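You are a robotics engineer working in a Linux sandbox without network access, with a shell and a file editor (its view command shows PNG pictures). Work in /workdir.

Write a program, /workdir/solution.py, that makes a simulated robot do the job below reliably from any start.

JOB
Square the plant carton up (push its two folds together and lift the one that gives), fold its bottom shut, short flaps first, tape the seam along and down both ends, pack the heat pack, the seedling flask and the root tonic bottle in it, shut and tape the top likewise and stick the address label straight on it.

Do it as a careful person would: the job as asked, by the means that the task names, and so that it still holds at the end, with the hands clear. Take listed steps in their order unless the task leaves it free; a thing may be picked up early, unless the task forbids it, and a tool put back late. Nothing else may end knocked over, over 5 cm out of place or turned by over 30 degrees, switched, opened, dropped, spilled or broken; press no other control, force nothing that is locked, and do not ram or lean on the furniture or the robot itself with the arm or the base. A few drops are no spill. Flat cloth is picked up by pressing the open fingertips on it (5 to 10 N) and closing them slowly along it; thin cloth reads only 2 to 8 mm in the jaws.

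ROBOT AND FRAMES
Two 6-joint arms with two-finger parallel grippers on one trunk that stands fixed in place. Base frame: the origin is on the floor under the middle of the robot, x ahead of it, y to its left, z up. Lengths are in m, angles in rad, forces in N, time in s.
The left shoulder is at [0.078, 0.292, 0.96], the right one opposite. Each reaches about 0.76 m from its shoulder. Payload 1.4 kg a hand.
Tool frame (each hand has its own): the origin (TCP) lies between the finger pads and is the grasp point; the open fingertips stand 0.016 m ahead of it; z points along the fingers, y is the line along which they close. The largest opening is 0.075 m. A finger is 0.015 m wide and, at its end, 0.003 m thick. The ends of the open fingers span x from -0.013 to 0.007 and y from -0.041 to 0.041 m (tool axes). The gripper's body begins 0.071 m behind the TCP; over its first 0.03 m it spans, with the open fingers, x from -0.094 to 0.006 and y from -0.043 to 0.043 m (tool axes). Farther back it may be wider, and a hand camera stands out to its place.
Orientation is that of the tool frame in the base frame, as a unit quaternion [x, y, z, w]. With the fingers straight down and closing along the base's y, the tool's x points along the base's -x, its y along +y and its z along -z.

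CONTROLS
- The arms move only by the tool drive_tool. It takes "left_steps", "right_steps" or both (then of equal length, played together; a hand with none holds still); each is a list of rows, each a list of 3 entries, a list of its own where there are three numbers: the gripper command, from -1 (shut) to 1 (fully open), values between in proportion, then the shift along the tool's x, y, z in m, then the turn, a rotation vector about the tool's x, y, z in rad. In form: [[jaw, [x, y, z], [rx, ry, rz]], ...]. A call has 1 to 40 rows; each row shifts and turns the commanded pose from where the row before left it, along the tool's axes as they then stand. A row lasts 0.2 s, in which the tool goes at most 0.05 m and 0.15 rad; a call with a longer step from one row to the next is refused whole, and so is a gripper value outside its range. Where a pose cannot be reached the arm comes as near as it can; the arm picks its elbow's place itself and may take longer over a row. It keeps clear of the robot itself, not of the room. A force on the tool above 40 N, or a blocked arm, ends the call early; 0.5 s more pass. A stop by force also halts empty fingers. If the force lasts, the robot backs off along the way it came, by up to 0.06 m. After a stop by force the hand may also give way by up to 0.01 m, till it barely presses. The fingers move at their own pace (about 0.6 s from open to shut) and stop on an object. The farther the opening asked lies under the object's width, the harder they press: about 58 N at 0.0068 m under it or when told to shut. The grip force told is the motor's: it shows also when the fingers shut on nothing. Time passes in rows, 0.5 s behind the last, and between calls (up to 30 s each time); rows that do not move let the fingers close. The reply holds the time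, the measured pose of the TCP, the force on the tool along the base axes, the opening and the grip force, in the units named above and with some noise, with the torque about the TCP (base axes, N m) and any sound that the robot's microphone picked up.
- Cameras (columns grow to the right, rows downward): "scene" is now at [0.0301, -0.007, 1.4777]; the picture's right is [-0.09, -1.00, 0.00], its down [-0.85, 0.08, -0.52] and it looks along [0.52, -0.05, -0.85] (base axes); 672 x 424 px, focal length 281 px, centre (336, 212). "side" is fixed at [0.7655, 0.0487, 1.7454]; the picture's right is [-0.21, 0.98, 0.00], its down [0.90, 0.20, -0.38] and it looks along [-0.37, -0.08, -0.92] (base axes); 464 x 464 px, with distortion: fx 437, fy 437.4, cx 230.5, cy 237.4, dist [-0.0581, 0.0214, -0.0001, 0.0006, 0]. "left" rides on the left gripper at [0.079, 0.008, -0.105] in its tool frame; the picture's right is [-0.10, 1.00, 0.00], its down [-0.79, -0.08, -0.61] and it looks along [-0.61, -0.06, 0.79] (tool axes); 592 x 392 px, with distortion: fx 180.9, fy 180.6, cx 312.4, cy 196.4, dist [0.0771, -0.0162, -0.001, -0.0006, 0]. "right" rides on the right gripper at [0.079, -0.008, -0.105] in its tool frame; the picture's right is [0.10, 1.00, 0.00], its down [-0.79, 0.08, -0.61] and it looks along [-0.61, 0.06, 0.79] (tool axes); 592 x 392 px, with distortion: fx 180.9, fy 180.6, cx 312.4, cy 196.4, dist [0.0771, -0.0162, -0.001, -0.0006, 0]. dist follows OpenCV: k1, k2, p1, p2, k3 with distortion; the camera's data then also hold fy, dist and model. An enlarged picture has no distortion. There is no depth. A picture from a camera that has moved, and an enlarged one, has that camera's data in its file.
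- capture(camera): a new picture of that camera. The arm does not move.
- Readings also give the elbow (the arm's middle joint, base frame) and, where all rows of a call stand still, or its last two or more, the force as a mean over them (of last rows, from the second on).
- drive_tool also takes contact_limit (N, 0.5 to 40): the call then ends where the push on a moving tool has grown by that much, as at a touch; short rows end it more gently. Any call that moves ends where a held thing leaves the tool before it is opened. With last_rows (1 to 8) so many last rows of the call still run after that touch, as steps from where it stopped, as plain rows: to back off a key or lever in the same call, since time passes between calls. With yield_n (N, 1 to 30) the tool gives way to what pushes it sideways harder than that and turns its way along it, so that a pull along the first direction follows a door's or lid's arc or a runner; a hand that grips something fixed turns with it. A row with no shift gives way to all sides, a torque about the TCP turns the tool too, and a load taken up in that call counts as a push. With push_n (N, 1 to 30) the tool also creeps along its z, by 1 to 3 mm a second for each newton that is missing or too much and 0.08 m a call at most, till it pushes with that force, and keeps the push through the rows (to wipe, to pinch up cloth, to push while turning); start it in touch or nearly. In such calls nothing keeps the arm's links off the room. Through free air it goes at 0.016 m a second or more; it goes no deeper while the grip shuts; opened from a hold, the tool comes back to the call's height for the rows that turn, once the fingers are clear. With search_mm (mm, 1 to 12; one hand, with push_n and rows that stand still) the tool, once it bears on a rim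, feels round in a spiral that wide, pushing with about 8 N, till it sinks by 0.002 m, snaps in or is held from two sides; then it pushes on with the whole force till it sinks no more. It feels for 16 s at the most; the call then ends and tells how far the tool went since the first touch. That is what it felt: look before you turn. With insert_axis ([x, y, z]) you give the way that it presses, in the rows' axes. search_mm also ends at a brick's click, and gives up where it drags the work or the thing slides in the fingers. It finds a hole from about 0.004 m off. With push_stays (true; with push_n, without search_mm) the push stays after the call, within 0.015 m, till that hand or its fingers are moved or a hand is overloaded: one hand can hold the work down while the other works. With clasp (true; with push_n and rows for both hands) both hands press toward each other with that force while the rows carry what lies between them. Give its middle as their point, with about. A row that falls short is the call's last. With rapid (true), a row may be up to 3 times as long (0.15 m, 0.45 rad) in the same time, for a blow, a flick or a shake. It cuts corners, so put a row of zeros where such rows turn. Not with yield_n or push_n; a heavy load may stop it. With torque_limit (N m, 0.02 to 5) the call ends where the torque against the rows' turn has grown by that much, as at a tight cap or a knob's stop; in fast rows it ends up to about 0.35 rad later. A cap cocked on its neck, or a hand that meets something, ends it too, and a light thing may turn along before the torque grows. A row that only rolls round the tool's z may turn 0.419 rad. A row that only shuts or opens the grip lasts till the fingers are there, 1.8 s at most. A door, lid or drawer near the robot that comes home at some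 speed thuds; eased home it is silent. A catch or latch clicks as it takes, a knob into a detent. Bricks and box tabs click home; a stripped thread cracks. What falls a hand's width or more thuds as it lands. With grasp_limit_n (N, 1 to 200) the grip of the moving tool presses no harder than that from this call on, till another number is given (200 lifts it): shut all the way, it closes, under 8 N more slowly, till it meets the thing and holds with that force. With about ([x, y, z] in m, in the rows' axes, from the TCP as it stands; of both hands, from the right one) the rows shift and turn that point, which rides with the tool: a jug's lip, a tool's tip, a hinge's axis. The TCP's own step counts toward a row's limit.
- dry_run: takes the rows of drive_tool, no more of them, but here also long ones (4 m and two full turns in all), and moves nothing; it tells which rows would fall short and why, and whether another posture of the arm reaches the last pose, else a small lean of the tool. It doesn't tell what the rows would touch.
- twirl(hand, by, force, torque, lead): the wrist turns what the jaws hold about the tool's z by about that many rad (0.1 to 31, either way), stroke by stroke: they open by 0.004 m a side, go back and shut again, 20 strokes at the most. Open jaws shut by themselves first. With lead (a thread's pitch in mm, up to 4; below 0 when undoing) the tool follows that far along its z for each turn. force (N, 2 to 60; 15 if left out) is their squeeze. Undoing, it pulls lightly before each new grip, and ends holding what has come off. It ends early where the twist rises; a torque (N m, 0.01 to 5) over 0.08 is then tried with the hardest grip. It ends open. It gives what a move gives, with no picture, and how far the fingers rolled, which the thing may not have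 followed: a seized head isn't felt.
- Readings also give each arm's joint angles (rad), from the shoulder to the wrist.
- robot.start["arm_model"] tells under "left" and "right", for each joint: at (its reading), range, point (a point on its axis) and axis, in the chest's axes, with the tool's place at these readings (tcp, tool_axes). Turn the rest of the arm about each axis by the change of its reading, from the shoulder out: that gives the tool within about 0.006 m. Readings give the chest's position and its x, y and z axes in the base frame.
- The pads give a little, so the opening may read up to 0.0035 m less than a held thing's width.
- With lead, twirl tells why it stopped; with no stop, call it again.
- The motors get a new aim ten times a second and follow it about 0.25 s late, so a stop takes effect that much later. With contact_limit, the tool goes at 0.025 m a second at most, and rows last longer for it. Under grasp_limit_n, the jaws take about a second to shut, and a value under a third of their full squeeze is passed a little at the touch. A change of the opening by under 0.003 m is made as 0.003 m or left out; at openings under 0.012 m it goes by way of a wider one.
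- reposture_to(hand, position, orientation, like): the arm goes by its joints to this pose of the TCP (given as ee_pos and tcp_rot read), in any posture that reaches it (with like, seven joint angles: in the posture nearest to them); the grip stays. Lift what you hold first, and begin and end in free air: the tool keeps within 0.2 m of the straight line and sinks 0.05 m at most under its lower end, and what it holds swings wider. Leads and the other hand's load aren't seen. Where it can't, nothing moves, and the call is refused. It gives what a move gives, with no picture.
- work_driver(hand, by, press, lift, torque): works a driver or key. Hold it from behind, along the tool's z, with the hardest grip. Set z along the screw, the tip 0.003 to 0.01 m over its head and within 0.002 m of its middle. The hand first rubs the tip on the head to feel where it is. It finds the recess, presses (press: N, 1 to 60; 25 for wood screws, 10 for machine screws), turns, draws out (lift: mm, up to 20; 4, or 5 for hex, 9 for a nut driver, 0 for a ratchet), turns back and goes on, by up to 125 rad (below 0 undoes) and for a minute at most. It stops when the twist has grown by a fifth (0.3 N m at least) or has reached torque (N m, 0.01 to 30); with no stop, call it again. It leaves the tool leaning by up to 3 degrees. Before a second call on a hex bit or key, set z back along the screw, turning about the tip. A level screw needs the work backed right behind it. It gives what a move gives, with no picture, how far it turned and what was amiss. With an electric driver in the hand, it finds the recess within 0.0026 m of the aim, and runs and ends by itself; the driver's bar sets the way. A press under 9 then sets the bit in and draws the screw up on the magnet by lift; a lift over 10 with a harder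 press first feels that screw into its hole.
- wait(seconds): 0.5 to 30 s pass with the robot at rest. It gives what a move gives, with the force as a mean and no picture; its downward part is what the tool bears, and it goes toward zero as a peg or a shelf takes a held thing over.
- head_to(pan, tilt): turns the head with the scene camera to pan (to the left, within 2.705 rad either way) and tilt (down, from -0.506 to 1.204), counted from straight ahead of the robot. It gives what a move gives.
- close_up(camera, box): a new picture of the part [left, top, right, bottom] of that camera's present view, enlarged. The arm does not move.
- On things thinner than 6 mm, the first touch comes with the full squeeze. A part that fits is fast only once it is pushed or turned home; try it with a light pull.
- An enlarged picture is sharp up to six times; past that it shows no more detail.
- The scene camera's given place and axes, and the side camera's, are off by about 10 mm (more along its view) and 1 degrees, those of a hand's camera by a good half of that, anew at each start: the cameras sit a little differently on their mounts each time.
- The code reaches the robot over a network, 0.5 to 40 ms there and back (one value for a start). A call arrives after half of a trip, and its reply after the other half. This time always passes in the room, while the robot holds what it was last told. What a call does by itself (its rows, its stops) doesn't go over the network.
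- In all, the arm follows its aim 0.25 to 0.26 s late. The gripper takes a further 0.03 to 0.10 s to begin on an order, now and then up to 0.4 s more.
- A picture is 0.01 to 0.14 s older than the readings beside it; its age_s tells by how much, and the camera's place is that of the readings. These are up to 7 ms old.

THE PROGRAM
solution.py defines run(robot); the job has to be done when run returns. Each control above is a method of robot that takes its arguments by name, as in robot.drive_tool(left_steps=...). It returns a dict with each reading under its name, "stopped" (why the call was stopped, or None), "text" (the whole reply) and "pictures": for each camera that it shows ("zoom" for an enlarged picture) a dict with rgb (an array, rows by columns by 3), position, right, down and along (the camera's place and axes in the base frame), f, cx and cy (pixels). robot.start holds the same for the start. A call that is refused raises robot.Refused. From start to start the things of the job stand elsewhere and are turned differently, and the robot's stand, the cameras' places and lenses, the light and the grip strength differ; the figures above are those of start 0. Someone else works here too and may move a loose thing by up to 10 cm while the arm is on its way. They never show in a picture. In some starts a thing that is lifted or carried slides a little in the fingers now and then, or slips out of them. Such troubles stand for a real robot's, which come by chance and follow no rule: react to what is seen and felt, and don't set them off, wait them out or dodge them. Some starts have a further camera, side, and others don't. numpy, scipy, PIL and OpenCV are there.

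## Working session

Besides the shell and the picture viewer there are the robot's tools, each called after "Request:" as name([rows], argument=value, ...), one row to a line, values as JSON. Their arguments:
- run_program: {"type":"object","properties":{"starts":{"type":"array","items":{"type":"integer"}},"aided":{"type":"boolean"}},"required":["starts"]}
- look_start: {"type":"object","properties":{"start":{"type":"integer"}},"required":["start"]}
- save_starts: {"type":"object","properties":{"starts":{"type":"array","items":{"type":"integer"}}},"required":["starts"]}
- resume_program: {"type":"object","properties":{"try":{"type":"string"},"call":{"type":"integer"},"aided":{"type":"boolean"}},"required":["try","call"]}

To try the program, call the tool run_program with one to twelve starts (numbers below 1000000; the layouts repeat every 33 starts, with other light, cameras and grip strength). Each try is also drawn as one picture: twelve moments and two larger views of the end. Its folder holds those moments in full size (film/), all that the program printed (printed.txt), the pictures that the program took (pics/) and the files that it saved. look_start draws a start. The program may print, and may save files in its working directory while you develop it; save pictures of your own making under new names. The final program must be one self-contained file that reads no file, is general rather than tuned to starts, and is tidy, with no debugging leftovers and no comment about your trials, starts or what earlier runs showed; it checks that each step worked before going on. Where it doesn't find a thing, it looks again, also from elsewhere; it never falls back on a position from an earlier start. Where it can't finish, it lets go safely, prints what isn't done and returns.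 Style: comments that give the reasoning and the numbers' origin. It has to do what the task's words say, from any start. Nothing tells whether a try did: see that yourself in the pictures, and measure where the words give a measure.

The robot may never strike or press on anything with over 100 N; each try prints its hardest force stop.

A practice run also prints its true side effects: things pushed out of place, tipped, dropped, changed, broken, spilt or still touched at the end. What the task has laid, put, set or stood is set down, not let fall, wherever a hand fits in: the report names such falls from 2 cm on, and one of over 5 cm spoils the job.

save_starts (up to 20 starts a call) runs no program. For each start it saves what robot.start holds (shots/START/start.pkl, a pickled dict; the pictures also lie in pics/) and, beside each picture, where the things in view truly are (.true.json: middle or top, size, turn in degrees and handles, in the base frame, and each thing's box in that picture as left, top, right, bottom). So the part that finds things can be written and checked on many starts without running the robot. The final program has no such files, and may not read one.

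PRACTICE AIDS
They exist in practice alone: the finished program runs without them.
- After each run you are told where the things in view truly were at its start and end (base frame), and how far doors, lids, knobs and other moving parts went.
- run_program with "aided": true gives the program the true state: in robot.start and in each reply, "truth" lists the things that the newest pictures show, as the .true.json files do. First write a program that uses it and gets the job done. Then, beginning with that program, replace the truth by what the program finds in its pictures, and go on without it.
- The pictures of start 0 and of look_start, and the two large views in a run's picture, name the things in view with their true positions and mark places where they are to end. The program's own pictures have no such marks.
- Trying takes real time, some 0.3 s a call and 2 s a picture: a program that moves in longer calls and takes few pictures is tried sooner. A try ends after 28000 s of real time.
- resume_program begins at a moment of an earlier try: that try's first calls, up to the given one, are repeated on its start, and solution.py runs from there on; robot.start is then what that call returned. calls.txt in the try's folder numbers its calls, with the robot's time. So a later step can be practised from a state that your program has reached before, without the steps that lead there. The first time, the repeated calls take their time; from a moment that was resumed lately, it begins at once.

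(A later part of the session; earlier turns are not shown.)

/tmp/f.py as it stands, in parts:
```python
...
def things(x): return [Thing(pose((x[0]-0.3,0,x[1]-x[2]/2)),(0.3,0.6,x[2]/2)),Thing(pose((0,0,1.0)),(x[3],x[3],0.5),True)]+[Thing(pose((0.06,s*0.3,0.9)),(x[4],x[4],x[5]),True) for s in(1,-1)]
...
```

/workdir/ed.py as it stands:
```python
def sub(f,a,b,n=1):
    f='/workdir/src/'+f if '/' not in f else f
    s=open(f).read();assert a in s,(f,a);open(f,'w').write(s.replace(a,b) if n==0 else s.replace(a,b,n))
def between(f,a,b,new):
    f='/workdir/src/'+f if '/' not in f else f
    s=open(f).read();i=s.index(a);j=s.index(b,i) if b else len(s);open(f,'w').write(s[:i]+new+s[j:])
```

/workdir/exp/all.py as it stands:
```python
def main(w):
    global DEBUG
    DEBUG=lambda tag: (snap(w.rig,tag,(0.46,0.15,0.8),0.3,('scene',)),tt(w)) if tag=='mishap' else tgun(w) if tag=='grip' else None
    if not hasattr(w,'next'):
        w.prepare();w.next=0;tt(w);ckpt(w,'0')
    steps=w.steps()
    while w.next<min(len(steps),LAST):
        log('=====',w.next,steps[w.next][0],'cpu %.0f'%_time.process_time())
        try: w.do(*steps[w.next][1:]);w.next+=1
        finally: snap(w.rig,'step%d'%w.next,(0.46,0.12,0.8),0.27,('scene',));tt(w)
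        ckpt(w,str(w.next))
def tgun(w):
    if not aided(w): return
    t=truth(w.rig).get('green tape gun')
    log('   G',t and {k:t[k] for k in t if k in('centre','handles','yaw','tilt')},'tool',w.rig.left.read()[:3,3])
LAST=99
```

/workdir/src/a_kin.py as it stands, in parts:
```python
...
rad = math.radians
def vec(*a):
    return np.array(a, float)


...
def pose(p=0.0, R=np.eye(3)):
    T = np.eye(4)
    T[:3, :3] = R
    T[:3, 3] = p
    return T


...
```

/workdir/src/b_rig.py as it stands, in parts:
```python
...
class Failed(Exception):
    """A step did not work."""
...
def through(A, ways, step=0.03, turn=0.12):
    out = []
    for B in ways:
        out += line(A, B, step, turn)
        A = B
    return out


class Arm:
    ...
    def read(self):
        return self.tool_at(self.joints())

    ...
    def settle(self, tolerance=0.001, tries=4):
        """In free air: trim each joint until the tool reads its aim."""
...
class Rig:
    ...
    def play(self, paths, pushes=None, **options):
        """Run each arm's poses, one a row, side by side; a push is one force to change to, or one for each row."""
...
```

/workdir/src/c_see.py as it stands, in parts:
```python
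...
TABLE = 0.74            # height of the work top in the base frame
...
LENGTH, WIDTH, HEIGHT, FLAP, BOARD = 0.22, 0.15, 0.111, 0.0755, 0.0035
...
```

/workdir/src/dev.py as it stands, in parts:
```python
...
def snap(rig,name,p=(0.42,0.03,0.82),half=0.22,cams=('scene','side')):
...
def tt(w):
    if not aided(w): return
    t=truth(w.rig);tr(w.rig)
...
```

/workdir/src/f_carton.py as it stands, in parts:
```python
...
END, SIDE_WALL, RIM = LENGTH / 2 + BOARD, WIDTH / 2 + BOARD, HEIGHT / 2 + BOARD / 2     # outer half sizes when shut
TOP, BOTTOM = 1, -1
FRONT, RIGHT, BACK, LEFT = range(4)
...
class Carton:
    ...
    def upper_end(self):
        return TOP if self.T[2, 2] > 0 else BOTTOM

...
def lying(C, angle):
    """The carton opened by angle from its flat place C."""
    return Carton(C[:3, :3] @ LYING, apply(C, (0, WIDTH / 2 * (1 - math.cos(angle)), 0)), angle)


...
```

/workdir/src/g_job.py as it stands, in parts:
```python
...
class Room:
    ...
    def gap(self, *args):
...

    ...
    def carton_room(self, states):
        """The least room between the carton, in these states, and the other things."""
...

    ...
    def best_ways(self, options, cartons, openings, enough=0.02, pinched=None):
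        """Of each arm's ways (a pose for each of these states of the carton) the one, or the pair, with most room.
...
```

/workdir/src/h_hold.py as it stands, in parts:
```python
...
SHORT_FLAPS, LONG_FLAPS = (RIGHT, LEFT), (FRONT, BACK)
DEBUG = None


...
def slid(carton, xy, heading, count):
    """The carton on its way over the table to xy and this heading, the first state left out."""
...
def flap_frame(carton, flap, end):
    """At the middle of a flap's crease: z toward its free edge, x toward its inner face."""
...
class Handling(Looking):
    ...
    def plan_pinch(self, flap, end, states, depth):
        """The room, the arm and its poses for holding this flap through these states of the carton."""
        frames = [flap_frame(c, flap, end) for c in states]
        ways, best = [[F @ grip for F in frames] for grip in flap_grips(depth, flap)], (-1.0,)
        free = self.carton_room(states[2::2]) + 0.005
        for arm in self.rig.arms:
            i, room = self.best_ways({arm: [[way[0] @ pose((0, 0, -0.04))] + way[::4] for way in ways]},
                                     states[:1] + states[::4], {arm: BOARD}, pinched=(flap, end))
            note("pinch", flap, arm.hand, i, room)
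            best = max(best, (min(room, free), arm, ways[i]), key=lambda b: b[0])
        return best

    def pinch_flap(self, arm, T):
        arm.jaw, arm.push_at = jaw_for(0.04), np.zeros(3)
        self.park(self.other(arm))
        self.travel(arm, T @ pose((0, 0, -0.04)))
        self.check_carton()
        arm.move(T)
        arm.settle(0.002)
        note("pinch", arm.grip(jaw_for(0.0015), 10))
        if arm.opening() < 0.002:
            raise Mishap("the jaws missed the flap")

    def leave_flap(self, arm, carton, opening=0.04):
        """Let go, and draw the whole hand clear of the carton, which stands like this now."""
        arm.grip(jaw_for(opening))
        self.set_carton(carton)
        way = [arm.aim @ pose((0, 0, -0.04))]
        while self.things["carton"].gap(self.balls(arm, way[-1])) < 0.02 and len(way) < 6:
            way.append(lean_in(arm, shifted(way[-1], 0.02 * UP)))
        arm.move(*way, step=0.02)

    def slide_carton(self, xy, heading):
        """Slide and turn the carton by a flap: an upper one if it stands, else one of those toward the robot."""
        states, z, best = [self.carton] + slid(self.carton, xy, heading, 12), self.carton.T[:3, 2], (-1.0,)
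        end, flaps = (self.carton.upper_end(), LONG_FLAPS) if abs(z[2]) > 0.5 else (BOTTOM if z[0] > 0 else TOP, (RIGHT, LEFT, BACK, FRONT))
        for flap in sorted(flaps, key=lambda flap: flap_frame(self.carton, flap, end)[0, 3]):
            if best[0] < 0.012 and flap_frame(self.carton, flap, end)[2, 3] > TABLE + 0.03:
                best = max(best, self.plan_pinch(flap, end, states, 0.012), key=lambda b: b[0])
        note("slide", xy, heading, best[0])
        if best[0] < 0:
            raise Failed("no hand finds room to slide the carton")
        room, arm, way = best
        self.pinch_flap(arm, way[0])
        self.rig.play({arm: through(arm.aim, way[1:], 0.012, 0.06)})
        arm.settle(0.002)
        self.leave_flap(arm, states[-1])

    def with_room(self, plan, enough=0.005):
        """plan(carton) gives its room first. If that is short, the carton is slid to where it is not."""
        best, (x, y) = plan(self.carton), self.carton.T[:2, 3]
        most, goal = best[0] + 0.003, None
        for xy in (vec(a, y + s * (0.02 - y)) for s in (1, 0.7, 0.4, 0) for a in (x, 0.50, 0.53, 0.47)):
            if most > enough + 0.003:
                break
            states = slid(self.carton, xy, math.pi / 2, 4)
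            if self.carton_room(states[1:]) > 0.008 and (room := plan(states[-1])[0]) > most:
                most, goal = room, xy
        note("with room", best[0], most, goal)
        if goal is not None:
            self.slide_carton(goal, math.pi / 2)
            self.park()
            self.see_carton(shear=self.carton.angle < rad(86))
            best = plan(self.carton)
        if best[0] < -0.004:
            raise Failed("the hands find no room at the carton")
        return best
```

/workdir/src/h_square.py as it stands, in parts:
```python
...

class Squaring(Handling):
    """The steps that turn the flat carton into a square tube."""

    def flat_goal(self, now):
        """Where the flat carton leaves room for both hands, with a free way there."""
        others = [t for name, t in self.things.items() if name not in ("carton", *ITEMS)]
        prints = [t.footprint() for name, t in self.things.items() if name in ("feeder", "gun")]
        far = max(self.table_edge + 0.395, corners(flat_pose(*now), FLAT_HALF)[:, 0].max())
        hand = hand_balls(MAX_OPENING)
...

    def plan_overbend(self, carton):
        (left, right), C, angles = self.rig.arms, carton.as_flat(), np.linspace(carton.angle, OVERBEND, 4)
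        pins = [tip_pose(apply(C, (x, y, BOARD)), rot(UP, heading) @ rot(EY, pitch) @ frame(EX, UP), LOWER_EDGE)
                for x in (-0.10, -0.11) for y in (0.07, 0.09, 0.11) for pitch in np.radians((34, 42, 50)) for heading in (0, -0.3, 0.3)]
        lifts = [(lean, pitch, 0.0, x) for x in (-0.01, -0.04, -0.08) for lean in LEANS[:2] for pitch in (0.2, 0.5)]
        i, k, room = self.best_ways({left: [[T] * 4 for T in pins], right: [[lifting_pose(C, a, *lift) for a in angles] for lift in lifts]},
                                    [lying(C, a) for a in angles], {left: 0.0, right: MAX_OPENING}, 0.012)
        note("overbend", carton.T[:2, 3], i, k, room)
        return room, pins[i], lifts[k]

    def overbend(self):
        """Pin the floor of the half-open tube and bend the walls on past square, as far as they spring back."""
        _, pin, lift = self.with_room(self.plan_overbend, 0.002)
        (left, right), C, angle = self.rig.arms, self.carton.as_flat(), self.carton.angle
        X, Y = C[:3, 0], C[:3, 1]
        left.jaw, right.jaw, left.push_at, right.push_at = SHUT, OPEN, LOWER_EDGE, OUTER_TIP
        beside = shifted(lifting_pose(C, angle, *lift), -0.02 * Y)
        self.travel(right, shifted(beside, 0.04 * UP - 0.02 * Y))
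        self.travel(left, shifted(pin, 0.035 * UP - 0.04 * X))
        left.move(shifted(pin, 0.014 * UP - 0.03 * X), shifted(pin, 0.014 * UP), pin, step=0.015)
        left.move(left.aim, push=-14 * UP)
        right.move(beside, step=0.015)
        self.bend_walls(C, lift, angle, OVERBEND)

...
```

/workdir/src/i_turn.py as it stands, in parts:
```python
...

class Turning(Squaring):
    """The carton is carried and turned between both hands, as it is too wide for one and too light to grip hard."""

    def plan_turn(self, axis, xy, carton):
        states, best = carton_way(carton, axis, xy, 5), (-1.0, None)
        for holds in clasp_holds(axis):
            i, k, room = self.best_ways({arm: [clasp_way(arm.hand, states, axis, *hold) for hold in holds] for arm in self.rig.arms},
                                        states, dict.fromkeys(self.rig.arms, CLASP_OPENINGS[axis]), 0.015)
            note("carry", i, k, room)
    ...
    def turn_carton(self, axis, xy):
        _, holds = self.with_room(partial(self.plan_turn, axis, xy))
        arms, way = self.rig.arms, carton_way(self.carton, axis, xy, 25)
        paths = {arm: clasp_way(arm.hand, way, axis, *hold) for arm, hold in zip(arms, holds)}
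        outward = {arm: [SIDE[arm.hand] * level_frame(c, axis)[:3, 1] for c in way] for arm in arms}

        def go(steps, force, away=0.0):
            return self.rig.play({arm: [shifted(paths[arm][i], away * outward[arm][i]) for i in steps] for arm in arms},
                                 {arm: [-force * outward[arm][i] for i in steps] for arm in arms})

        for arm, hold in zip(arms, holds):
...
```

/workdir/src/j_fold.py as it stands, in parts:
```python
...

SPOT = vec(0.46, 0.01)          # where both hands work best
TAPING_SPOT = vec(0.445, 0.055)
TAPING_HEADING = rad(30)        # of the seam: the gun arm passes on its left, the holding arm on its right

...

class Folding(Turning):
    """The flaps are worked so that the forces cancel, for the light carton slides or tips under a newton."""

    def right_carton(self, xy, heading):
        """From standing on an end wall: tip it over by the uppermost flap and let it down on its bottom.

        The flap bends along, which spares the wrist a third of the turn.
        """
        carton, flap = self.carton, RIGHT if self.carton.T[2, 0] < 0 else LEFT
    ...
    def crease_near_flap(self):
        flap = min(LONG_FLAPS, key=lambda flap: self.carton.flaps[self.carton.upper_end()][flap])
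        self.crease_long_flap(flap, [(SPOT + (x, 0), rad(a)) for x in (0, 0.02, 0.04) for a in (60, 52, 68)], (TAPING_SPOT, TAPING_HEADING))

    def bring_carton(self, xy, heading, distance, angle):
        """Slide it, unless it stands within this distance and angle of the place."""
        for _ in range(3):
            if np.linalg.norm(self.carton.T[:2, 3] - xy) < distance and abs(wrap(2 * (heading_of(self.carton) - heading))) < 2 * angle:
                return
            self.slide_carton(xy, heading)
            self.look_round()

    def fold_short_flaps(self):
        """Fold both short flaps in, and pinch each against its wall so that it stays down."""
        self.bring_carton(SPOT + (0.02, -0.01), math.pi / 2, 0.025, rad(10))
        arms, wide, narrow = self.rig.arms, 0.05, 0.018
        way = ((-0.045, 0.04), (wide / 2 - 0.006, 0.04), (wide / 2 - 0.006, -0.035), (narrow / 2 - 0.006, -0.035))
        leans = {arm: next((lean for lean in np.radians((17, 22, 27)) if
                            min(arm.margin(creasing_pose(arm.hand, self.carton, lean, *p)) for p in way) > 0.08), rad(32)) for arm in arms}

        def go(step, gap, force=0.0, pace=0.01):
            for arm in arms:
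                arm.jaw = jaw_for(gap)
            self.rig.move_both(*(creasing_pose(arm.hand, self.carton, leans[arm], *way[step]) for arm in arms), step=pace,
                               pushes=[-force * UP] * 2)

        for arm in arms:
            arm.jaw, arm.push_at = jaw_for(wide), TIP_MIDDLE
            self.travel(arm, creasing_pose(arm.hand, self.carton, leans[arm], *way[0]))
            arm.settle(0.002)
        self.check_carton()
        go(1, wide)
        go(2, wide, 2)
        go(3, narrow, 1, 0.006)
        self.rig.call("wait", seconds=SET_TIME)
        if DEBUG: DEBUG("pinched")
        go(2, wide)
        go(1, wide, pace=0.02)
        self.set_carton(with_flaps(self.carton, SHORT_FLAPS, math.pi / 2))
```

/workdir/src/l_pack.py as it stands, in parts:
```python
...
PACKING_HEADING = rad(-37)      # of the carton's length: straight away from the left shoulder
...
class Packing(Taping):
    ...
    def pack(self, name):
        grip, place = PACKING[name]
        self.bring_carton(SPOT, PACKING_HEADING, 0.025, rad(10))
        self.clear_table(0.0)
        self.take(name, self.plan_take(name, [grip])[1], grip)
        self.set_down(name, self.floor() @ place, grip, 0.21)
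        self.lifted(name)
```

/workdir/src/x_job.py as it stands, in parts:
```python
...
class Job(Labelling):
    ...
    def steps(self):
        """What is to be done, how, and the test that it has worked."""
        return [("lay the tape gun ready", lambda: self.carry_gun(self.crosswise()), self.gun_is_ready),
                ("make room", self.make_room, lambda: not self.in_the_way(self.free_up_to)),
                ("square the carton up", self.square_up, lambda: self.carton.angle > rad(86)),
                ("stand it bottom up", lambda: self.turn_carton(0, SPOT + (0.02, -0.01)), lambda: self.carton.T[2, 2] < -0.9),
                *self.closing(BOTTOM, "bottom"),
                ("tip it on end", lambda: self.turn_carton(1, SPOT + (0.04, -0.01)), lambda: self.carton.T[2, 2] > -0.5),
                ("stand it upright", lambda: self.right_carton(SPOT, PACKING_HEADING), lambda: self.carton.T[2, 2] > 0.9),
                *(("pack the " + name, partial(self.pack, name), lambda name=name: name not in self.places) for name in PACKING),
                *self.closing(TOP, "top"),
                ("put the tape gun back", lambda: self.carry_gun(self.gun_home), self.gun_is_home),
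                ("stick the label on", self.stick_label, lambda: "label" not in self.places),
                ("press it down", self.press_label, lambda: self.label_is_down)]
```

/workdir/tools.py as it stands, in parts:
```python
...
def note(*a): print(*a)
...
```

```bash
cd /workdir && python3 - <<'E'
from ed import *
between('src/h_hold.py',"    def slide_carton(self, xy, heading):","    def with_room",'''    def spot(self, xy):
        """This place, or the nearest to its left at which the carton can turn without touching the feeder."""
        while self.things["feeder"].gap(np.array([(*xy, TABLE + 0.04, math.hypot(END, SIDE_WALL))])) < 0.01:
            xy = xy + vec(0, 0.005)
        return xy

    def plan_slide(self, xy, heading):
        """By an upper flap if the carton stands, else by one of those toward the robot."""
        states, z, best = [self.carton] + slid(self.carton, xy, heading, 12), self.carton.T[:3, 2], (-1.0,)
        end, flaps = (self.carton.upper_end(), LONG_FLAPS) if abs(z[2]) > 0.5 else (BOTTOM if z[0] > 0 else TOP, (RIGHT, LEFT, BACK, FRONT))
        for flap in sorted(flaps, key=lambda flap: flap_frame(self.carton, flap, end)[0, 3]):
            if best[0] < 0.012 and flap_frame(self.carton, flap, end)[2, 3] > TABLE + 0.03:
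                best = max(best, self.plan_pinch(flap, end, states, 0.012), key=lambda b: b[0])
        note("slide", xy, heading, best[0])
        return best

    def slide_carton(self, xy, heading):
        room, arm, way = self.plan_slide(xy, heading)
        if room < 0:
            raise Failed("no hand finds room to slide the carton")
        self.pinch_flap(arm, way[0])
        self.rig.play({arm: through(arm.aim, way[1:], 0.012, 0.06)})
        arm.settle(0.002)
        self.leave_flap(arm, slid(self.carton, xy, heading, 1)[0])

''')
sub('src/h_hold.py',"""            states = slid(self.carton, xy, math.pi / 2, 4)
            if self.carton_room(states[1:]) > 0.008 and (room := plan(states[-1])[0]) > most:
                most, goal = room, xy
""","""            states = slid(self.carton, xy, math.pi / 2, 4)
            if self.carton_room(states[1:]) > 0.008 and (room := plan(states[-1])[0]) > most and self.plan_slide(xy, math.pi / 2)[0] > 0.004:
                most, goal = room, xy
""")
sub('src/h_hold.py',"""            i, room = self.best_ways({arm: [[way[0] @ pose((0, 0, -0.04))] + way[::4] for way in ways]},
                                     states[:1] + states[::4], {arm: BOARD}, pinched=(flap, end))""","""            i, room = self.best_ways({arm: [[way[0] @ STAND_OFF, *way[::4], way[-1] @ STAND_OFF] for way in ways]},
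                                     [states[0], *states[::4], states[-1]], {arm: BOARD}, pinched=(flap, end))""")
s=open('src/h_hold.py').read().replace("T @ pose((0, 0, -0.04))","T @ STAND_OFF").replace("arm.aim @ pose((0, 0, -0.04))","arm.aim @ STAND_OFF").replace("DEBUG = None\n","STAND_OFF = pose((0, 0, -0.04))         # in the tool's frame: from where a flap is approached\nDEBUG = None\n")
open('src/h_hold.py','w').write(s)
sub('src/i_turn.py',"""        _, holds = self.with_room(partial(self.plan_turn, axis, xy))
""","""        xy = self.spot(xy)
        _, holds = self.with_room(partial(self.plan_turn, axis, xy))
""")
between('src/j_fold.py',"SPOT = vec(0.46","TAPING_HEADING =",'''# Where the arms' reach and their joints' ranges serve each part of the work best.
FOLDING_SPOT, TAPING_SPOT, TIPPING_SPOT, PACKING_SPOT = vec(0.48, 0.0), vec(0.445, 0.03), vec(0.50, 0.0), vec(0.46, 0.01)
''')
sub('src/j_fold.py',"[(SPOT + (x, 0), rad(a)) for x in (0, 0.02, 0.04) for a in (60, 52, 68)], (TAPING_SPOT, TAPING_HEADING))","[(self.spot(vec(x, 0.01)), rad(a)) for x in (0.46, 0.48, 0.50) for a in (60, 52, 68)],\n                              (self.spot(TAPING_SPOT), TAPING_HEADING))")
sub('src/j_fold.py',"self.bring_carton(SPOT + (0.02, -0.01),","self.bring_carton(FOLDING_SPOT,")
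sub('src/j_fold.py',"""of the place.\"\"\"
""","""of the place.\"\"\"
        xy = self.spot(xy)
""")
sub('src/l_pack.py',"self.bring_carton(SPOT,","self.bring_carton(PACKING_SPOT,")
sub('src/x_job.py',"self.turn_carton(0, SPOT + (0.02, -0.01))","self.turn_carton(0, FOLDING_SPOT)")
sub('src/x_job.py',"self.turn_carton(1, SPOT + (0.04, -0.01))","self.turn_carton(1, TIPPING_SPOT)")
sub('src/x_job.py',"self.right_carton(SPOT, PACKING_HEADING)","self.right_carton(self.spot(PACKING_SPOT), PACKING_HEADING)")
E
grep -n "[ (]SPOT" src/*.py; ./mj -kwith,slide 9 18 20 5 2>&1 | sed 's/take_gun left gun -0.0..//; s/go [a-z]* \(told \)*margin [-0-9.]*;//g; s/look_round [a-z]* \(told \)*margin [-0-9.]*;*//g'| cut -c1-330; cat src/m_label.py
```

```text
9 (76s)   lay the tape gun ready:  
   make room: nudge_heat_pack left heat pack -0.009 
   square the carton up: bend_walls told arms 0.017 slide flat [0, 0] 0.007 | slide [0.505 0.065] 1.571 0.008 | with room -0.02 0.003 [0.505 0.065] | slide [0.505 0.065] 1.571 0.008
   stand it bottom up:  turn_carton right label -0.001; turn_carton right feeder -0.000; go right label 0.001; go right feeder 0.002;    slide [0.505 0.02 ] 1.571 0.002 | slide [0.5  0.02] 1.571 0.002 | slide [0.53 0.02] 1.571 0.002 | slide [0.505 0.05 ] 1.571 0.002 | slide [0.5  0.05] 1.571 0.002 | slide [0.53 0.05] 1.571 0.002
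   shut and tape the bottom:  
   tip it on end: turn_carton right margin 0.027; go left own 0.008;     with room 0.007 0.01 None
   fold the top's short flaps in:  slide [0.48 0.03] 1.571 0.014
   shut and tape the top: ; tape_first_end left own 0.020 
   put the tape gun back:  
18 (77s)   lay the tape gun ready:  
   square the carton up: overbend left own 0.019; bend_walls right margin 0.021; bend_walls left own 0.018 slide flat [0, 0] 0.007 | with room 0.003 0.006 None
   stand it bottom up:  slide [0.53 0.02] 1.571 0.002 | slide [0.501 0.074] 1.571 0.002 | slide [0.5   0.074] 1.571 0.002 | slide [0.53  0.074] 1.571 0.002 | slide [0.47  0.074] 1.571 0.001 | slide [0.501 0.129] 1.571 0.002 | slide [0.5   0.129] 1.571 0.002 | slide [0.53  0.129] 1.571 0.002 | slide [0.47  0.129] 1.571 0.001 | sl
   shut and tape the bottom:  
   tip it on end: turn_carton right margin 0.027; go left own 0.011 with room 0.01 0.013 None
   fold the top's short flaps in:  slide [0.48 0.  ] 1.571 0.02
   shut and tape the top: ; tape_first_end left own 0.020 
   put the tape gun back:  
20 (48s)   lay the tape gun ready:  
   square the carton up: overbend left own 0.019; bend_walls left own 0.018 slide flat [0, 0] 0.007 | with room 0.003 0.006 None
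   stand it bottom up:  with room 0.015 0.018 None
   shut and tape the bottom:  
   tip it on end: turn_carton right margin 0.027; go left own 0.011 with room 0.01 0.013 None
   fold the top's short flaps in:  slide [0.48 0.  ] 1.571 0.02
   shut and tape the top: ; tape_first_end left own 0.020 
   put the tape gun back:  
5 (41s)   lay the tape gun ready:  
   square the carton up: overbend left own 0.019; bend_walls left own 0.018 slide flat [0, 0] 0.007 | with room 0.003 0.006 None
   stand it bottom up:  with room 0.011 0.014 None
   shut and tape the bottom:  
   tip it on end: turn_carton right margin 0.027; go left own 0.010 with room 0.009 0.012 None
   fold the top's short flaps in:  slide [0.48 0.  ] 1.571 0.02
   shut and tape the top: ; tape_first_end left own 0.020 
   put the tape gun back:  
   stick the label on: stick_label right own 0.015 


# ------------------------------------------------------------------ the label
# It overhangs its feeder by 0.024 m, sticks at a touch, and bends across its length in thirds. The leaflet shows
# it at mid-length of one long flap, which it all but fills.

LABEL_BEND, LABEL_HELD = 0.038, 0.013       # from its free end to the first bend, and to the fingertips
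LABEL_PLACE = pose((0, 0.036, 0))           # in the seam's frame


def label_grip(slope, skew, roll):
    """In the label's frame: the tool that holds its end bent up by slope, the fingers askew by skew."""
    bend = pose((LABEL_BEND - HALF["label"][0], 0, 0), rot(EY, slope))
    return bend @ tip_pose(vec(LABEL_HELD - LABEL_BEND, 0, 0), pointing(skew, 0, roll), TIP_MIDDLE)


def laying_way(skew, roll):
    """In the label's final frame: its far end touches first, and the hand tips up as it sinks, to keep off the carton."""
    steep = math.asin(0.47 / math.cos(skew))
    return [tip_pose(vec(-0.04 - 0.004 * s, 0, z), rot(EY, rad(10) + s * (steep - rad(10))) @ pointing(skew, 0, roll), TIP_MIDDLE)
            for s, z in ((0, 0.06), (0, 0.04), (0.35, 0.025), (0.75, 0.014), (1, 0.011))]


class Labelling(Packing):
    """The right hand takes the label by its free end, lays it on, and presses it down."""

    def label_way(self, slope, skew, roll):
        """To look from, to come in level with the jaws round the label's end, and to hold it."""
        L, grip = self.places["label"], label_grip(slope, skew, roll)
        level = tip_pose(vec(LABEL_HELD - 0.003 - HALF["label"][0], 0, 0.002), grip[:3, :3], TIP_MIDDLE)
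        return [L @ T for T in (shifted(level, (-0.03, 0, 0.025)), shifted(level, (-0.03, 0, 0)), level, grip)]

    def plan_label(self, goal):
        arm, best = self.rig.right, (-1.0, None)
        for hold in [np.radians((slope, skew, roll)) for skew in (0, 15, -15, 30, -30) for slope in (25, 35, 15, 45, 5, 55) for roll in (90, -90)]:
            room = min(*(self.gap(arm, T, ("arm", "label"), 0.03) for T in self.label_way(*hold)),
                       *(self.gap(arm, goal @ T, ("arm", "label", "carton"), 0.0) for T in laying_way(*hold[1:])))
            best = max(best, (min(room, 0.008), hold), key=lambda b: b[0])
            if room >= 0.008:
                break
        note("label plan", best[0], np.degrees(best[1]))
        return best[1]

    def stick_label(self):
        arm, goal = self.rig.right, seam_frame(self.carton) @ LABEL_PLACE
        arm.jaw, arm.push_at = jaw_for(0.03), TIP_MIDDLE
        self.reach_for("label", arm, lambda: self.label_way(*self.plan_label(goal))[::3])
        hold = self.plan_label(goal)
        way, back = self.label_way(*hold), -self.places["label"][:3, 0]
        self.travel(arm, way[0])
        arm.move(way[1])
        arm.settle()
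        self.lifted("label")
        arm.move(way[2], step=0.008)
        arm.jaw = jaw_for(0.012)
        arm.move(way[3], step=0.005)
        arm.grip(SHUT, 10)
        arm.move(shifted(way[3], 0.01 * UP + 0.015 * back), shifted(way[3], 0.1 * UP + 0.04 * back), step=0.008)
        self.held["right"] = placed_balls(inv(label_grip(*hold) @ pose()), np.array([(x, y, -0.3 * (x + 0.02), 0.01) for x in (0, 0.055) for y in (-0.03, 0.03)]))
        way = [goal @ T for T in laying_way(*hold[1:])]
        self.travel(arm, shifted(way[0], 0.03 * UP))
        arm.move(way[0])
        arm.settle()
        if DEBUG: DEBUG("hover")
        arm.move(*way[1:], step=0.005)
        arm.grip(jaw_for(0.008))
        self.held["right"] = np.zeros((0, 4))
        back = -goal[:3, 0]
        arm.move(shifted(way[-1], 0.03 * back), step=0.005)
        arm.move_by(0.03 * back + 0.04 * UP)

    def press_label(self):
        """Dab it down all over; a stroke would drag the light carton along."""
        arm, goal = self.rig.right, seam_frame(self.carton) @ LABEL_PLACE
        for opening in (0.0, 0.046):
            arm.jaw, arm.push_at = jaw_for(opening), FINGER_EDGE
            spots = [goal @ hold_pose(x, 0, 55) for x in np.linspace(0.048, -0.048, 6)]
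            self.travel(arm, shifted(spots[0], 0.025 * UP))
            self.rig.play({arm: [shifted(T, z * UP) for T in spots for z in (0.015, 0.004, 0, 0, 0, 0.004, 0.015)]},
                          {arm: [-force * UP for _ in spots for force in (0, 0, 4, 7, 7, 2, 0)]})
        arm.move_by(0.03 * UP)
        self.label_is_down = True
```

```bash
cd /workdir && git mv 2>/dev/null; mv src/i_turn.py src/h_i_turn.py && python3 - <<'E'
from ed import *
sub('src/h_i_turn.py',"class Turning(Squaring)","class Turning(Handling)")
sub('src/h_square.py',"class Squaring(Handling)","class Squaring(Turning)")
sub('src/j_fold.py',"class Folding(Turning)","class Folding(Squaring)")
s=open('src/j_fold.py').read();i=s.index("# Where the arms' reach");k=s.index("\n\n",i);spots=s[i:k+1];open('src/j_fold.py','w').write(s[:i]+s[k+2:])
sub('src/h_hold.py',"STAND_OFF = pose",spots+"STAND_OFF = pose")
sub('src/h_hold.py',"""            if self.carton_room(states[1:]) > 0.008 and (room := plan(states[-1])[0]) > most and self.plan_slide(xy, math.pi / 2)[0] > 0.004:
                most, goal = room, xy
""","""            if self.carton_room(states[1:]) > 0.008 and (room := plan(states[-1])[0]) > most:
                if (room := min(room, self.plan_slide(xy, math.pi / 2)[0] + 0.002)) > most:
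                    most, goal = room, xy
""")
sub('src/h_square.py',"""        note("overbend", carton.T[:2, 3], i, k, room)
        return room, pins[i], lifts[k]""","""        then = self.plan_turn(0, self.spot(FOLDING_SPOT), lying(C, math.pi / 2))[0] if room > -0.004 else room
        note("overbend", carton.T[:2, 3], i, k, room, then)
        return min(room + 0.003, then), pins[i], lifts[k]""")
sub('src/h_square.py',"""    def plan_overbend(self, carton):
""","""    def plan_overbend(self, carton):
        \"\"\"The room counts that for the next step too, as the square tube can hardly be slid by a flap.\"\"\"
""")
sub('src/h_square.py',"self.with_room(self.plan_overbend, 0.002)","self.with_room(self.plan_overbend)")
sub('src/h_hold.py',"def with_room(self, plan, enough=0.005):","def with_room(self, plan):")
sub('src/h_hold.py',"if most > enough + 0.003:","if most > 0.007:")
sub('src/h_hold.py',"most, goal = best[0] + 0.003, None","most, goal = best[0] + 0.002, None")
E
head -12 src/j_fold.py; ./mj -s4 -kwith,overbend 9 18 6 30 5 16 2>&1 | sed 's/take_gun left gun -0.0..//; s/go [a-z]* \(told \)*margin [-0-9.]*;//g; s/look_round [a-z]* \(told \)*margin [-0-9.]*;*//g'| cut -c1-600
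```

```text
# ---------------------------------------------------------- folding the flaps


def creasing_pose(hand, carton, lean, inward, up):
    """Fingers down astride a short wall, their middle this far inward and up from its rim; the hand leans back by lean."""
    s = SIDE[hand]
    return level_frame(carton) @ tip_pose(vec(-0.015, s * (END - BOARD / 2 - inward), HEIGHT / 2 - BOARD + up),
                                          rot(EY, -lean) @ rot(EX, -s * rad(8)) @ frame(-UP, EY))


9 (30s)   lay the tape gun ready:  
   make room: nudge_heat_pack left heat pack -0.009 
   square the carton up: bend_walls told arms 0.017 overbend [0.505 0.169] 0 8 -0.02 -0.02 | overbend [0.505 0.065] 0 4 0.003 0.003 | overbend [0.5   0.065] 0 4 0.003 0.002 | overbend [0.53  0.065] 0 8 0.003 0.01 | overbend [0.47  0.065] 0 0 0.003 0.001 | overbend [0.505 0.11 ] 0 8 0.003 0.006 | overbend [0.5  0.11] 0 8 0.003 0.004 | overbend [0.53 0.11] 0 8 0.003 0.01 | overbend [0.47 0.11] 4 4 0.003 0.001 | overbend [0.505 0.169] 0 8 -0.02 -0.02 | overbend [0.5   0.169] 4 8 -0.016 -0.016 | overbend [0.53  0.169] 0 8 -0.041 -0.041 | overbend [0.47  0.169] 40 8 0.003 -0.003 | with room -0.02 0
   stand it bottom up: go left margin 0.022 with room 0.01 0.012 None
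18 (36s)   lay the tape gun ready:  
   square the carton up:  overbend [0.504 0.145] 0 8 0.003 0.004 | overbend [0.504 0.02 ] 0 0 0.003 0.01 | overbend [0.5  0.02] 0 0 0.003 0.009 | overbend [0.53 0.02] 0 4 0.003 0.01 | overbend [0.47 0.02] 0 0 0.003 0.008 | overbend [0.504 0.058] 0 4 0.003 0.015 | overbend [0.5   0.058] 0 4 0.003 0.015 | overbend [0.53  0.058] 0 8 0.003 0.015 | overbend [0.47  0.058] 0 0 0.003 0.015 | overbend [0.504 0.095] 0 8 0.003 0.015 | overbend [0.5   0.095] 0 8 0.003 0.015 | overbend [0.53  0.095] 0 8 0.003 0.015 | overbend [0.47  0.095] 4 4 0.003 0.015 | overbend [0.504 0.145] 0 8 0.002 0.006 | overbend
   stand it bottom up:         with room 0.01 0.012 None
6 (30s)   lay the tape gun ready:  
   square the carton up: bend_walls told arms 0.020 overbend [0.504 0.15 ] 0 8 -0.001 0.011 | overbend [0.504 0.059] 0 4 0.003 0.011 | overbend [0.5   0.059] 0 4 0.003 0.01 | overbend [0.53  0.059] 0 8 0.003 0.01 | overbend [0.47  0.059] 0 0 0.003 0.009 | overbend [0.504 0.098] 0 8 0.003 0.011 | overbend [0.5   0.098] 0 8 0.003 0.011 | overbend [0.53  0.098] 0 8 0.003 0.011 | overbend [0.47  0.098] 4 4 0.003 0.009 | overbend [0.504 0.15 ] 0 8 -0.002 0.011 | overbend [0.5  0.15] 0 8 0.001 0.011 | overbend [0.53 0.15] 0 8 -0.024 -0.024 | overbend [0.47 0.15] 40 8 0.003 0.011 | with room 0.002 0.
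   stand it bottom up:  with room 0.011 0.013 None
30 (11s)   lay the tape gun ready:  
   square the carton up: overbend left own 0.019; bend_walls left own 0.018 overbend [0.504 0.085] 0 4 0.003 0.008 | with room 0.006 0.008 None
   stand it bottom up: go left flask 0.002 with room 0.007 0.009 None
5 (10s)   lay the tape gun ready:  
   square the carton up: overbend left own 0.019; bend_walls left own 0.018 overbend [0.504 0.12 ] 0 8 0.003 0.011 | with room 0.006 0.008 None
   stand it bottom up:  with room 0.011 0.013 None
16 (17s)   lay the tape gun ready:  
   square the carton up: overbend left own 0.019; bend_walls right margin 0.022; bend_walls left own 0.018 overbend [0.504 0.145] 0 8 0.003 0.011 | with room 0.006 0.008 None
   stand it bottom up:  with room 0.011 0.013 None
```

```bash
cd /workdir && python3 - <<'E'
from ed import *
sub('src/h_square.py',"""        then = self.plan_turn(0, self.spot(FOLDING_SPOT), lying(C, math.pi / 2))[0] if room > -0.004 else room
        note("overbend", carton.T[:2, 3], i, k, room, then)
        return min(room + 0.003, then), pins[i], lifts[k]""","""        note("overbend", carton.T[:2, 3], i, k, room)
        if room > 0.002:        # it cannot exceed the board's thickness
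            room = self.plan_turn(0, self.spot(FOLDING_SPOT), lying(C, math.pi / 2))[0]
        return room, pins[i], lifts[k]""")
E
./mj -s4 -kwith 9 18 6 2>&1 | sed 's/take_gun left gun -0.0..//; s/go [a-z]* \(told \)*margin [-0-9.]*;//g; s/look_round [a-z]* \(told \)*margin [-0-9.]*;*//g'| cut -c1-300; python3 - <<'E'
import re
s=open('/workdir/exp/all.py').read()
s=s.replace("else tgun(w) if tag=='grip' else None","else tgun(w) if tag=='grip' else (snap(w.rig,tag,w.rig.left.aim[:3,3],0.1,('scene',)),tt(w)) if tag in('nudge','nudged','pinned') else (snap(w.rig,tag,w.rig.right.aim[:3,3],0.1,('scene','right')),tt(w)) if tag=='hover' else None")
open('/workdir/exp/all.py','w').write(s)
E
./mk exp/all.py
```

```text
9 (21s)   lay the tape gun ready:  
   make room: nudge_heat_pack left heat pack -0.009 
   square the carton up: bend_walls told arms 0.017 with room -0.02 0.01 [0.53  0.065]
   stand it bottom up: go left margin 0.022 with room 0.01 0.012 None
18 (18s)   lay the tape gun ready:  
   square the carton up:  with room 0.004 0.01 [0.504 0.02 ]
   stand it bottom up:         with room 0.01 0.012 None
6 (16s)   lay the tape gun ready:  
   square the carton up: bend_walls told arms 0.020 with room -0.001 0.01 [0.504 0.059]
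   stand it bottom up:  with room 0.011 0.013 None
```

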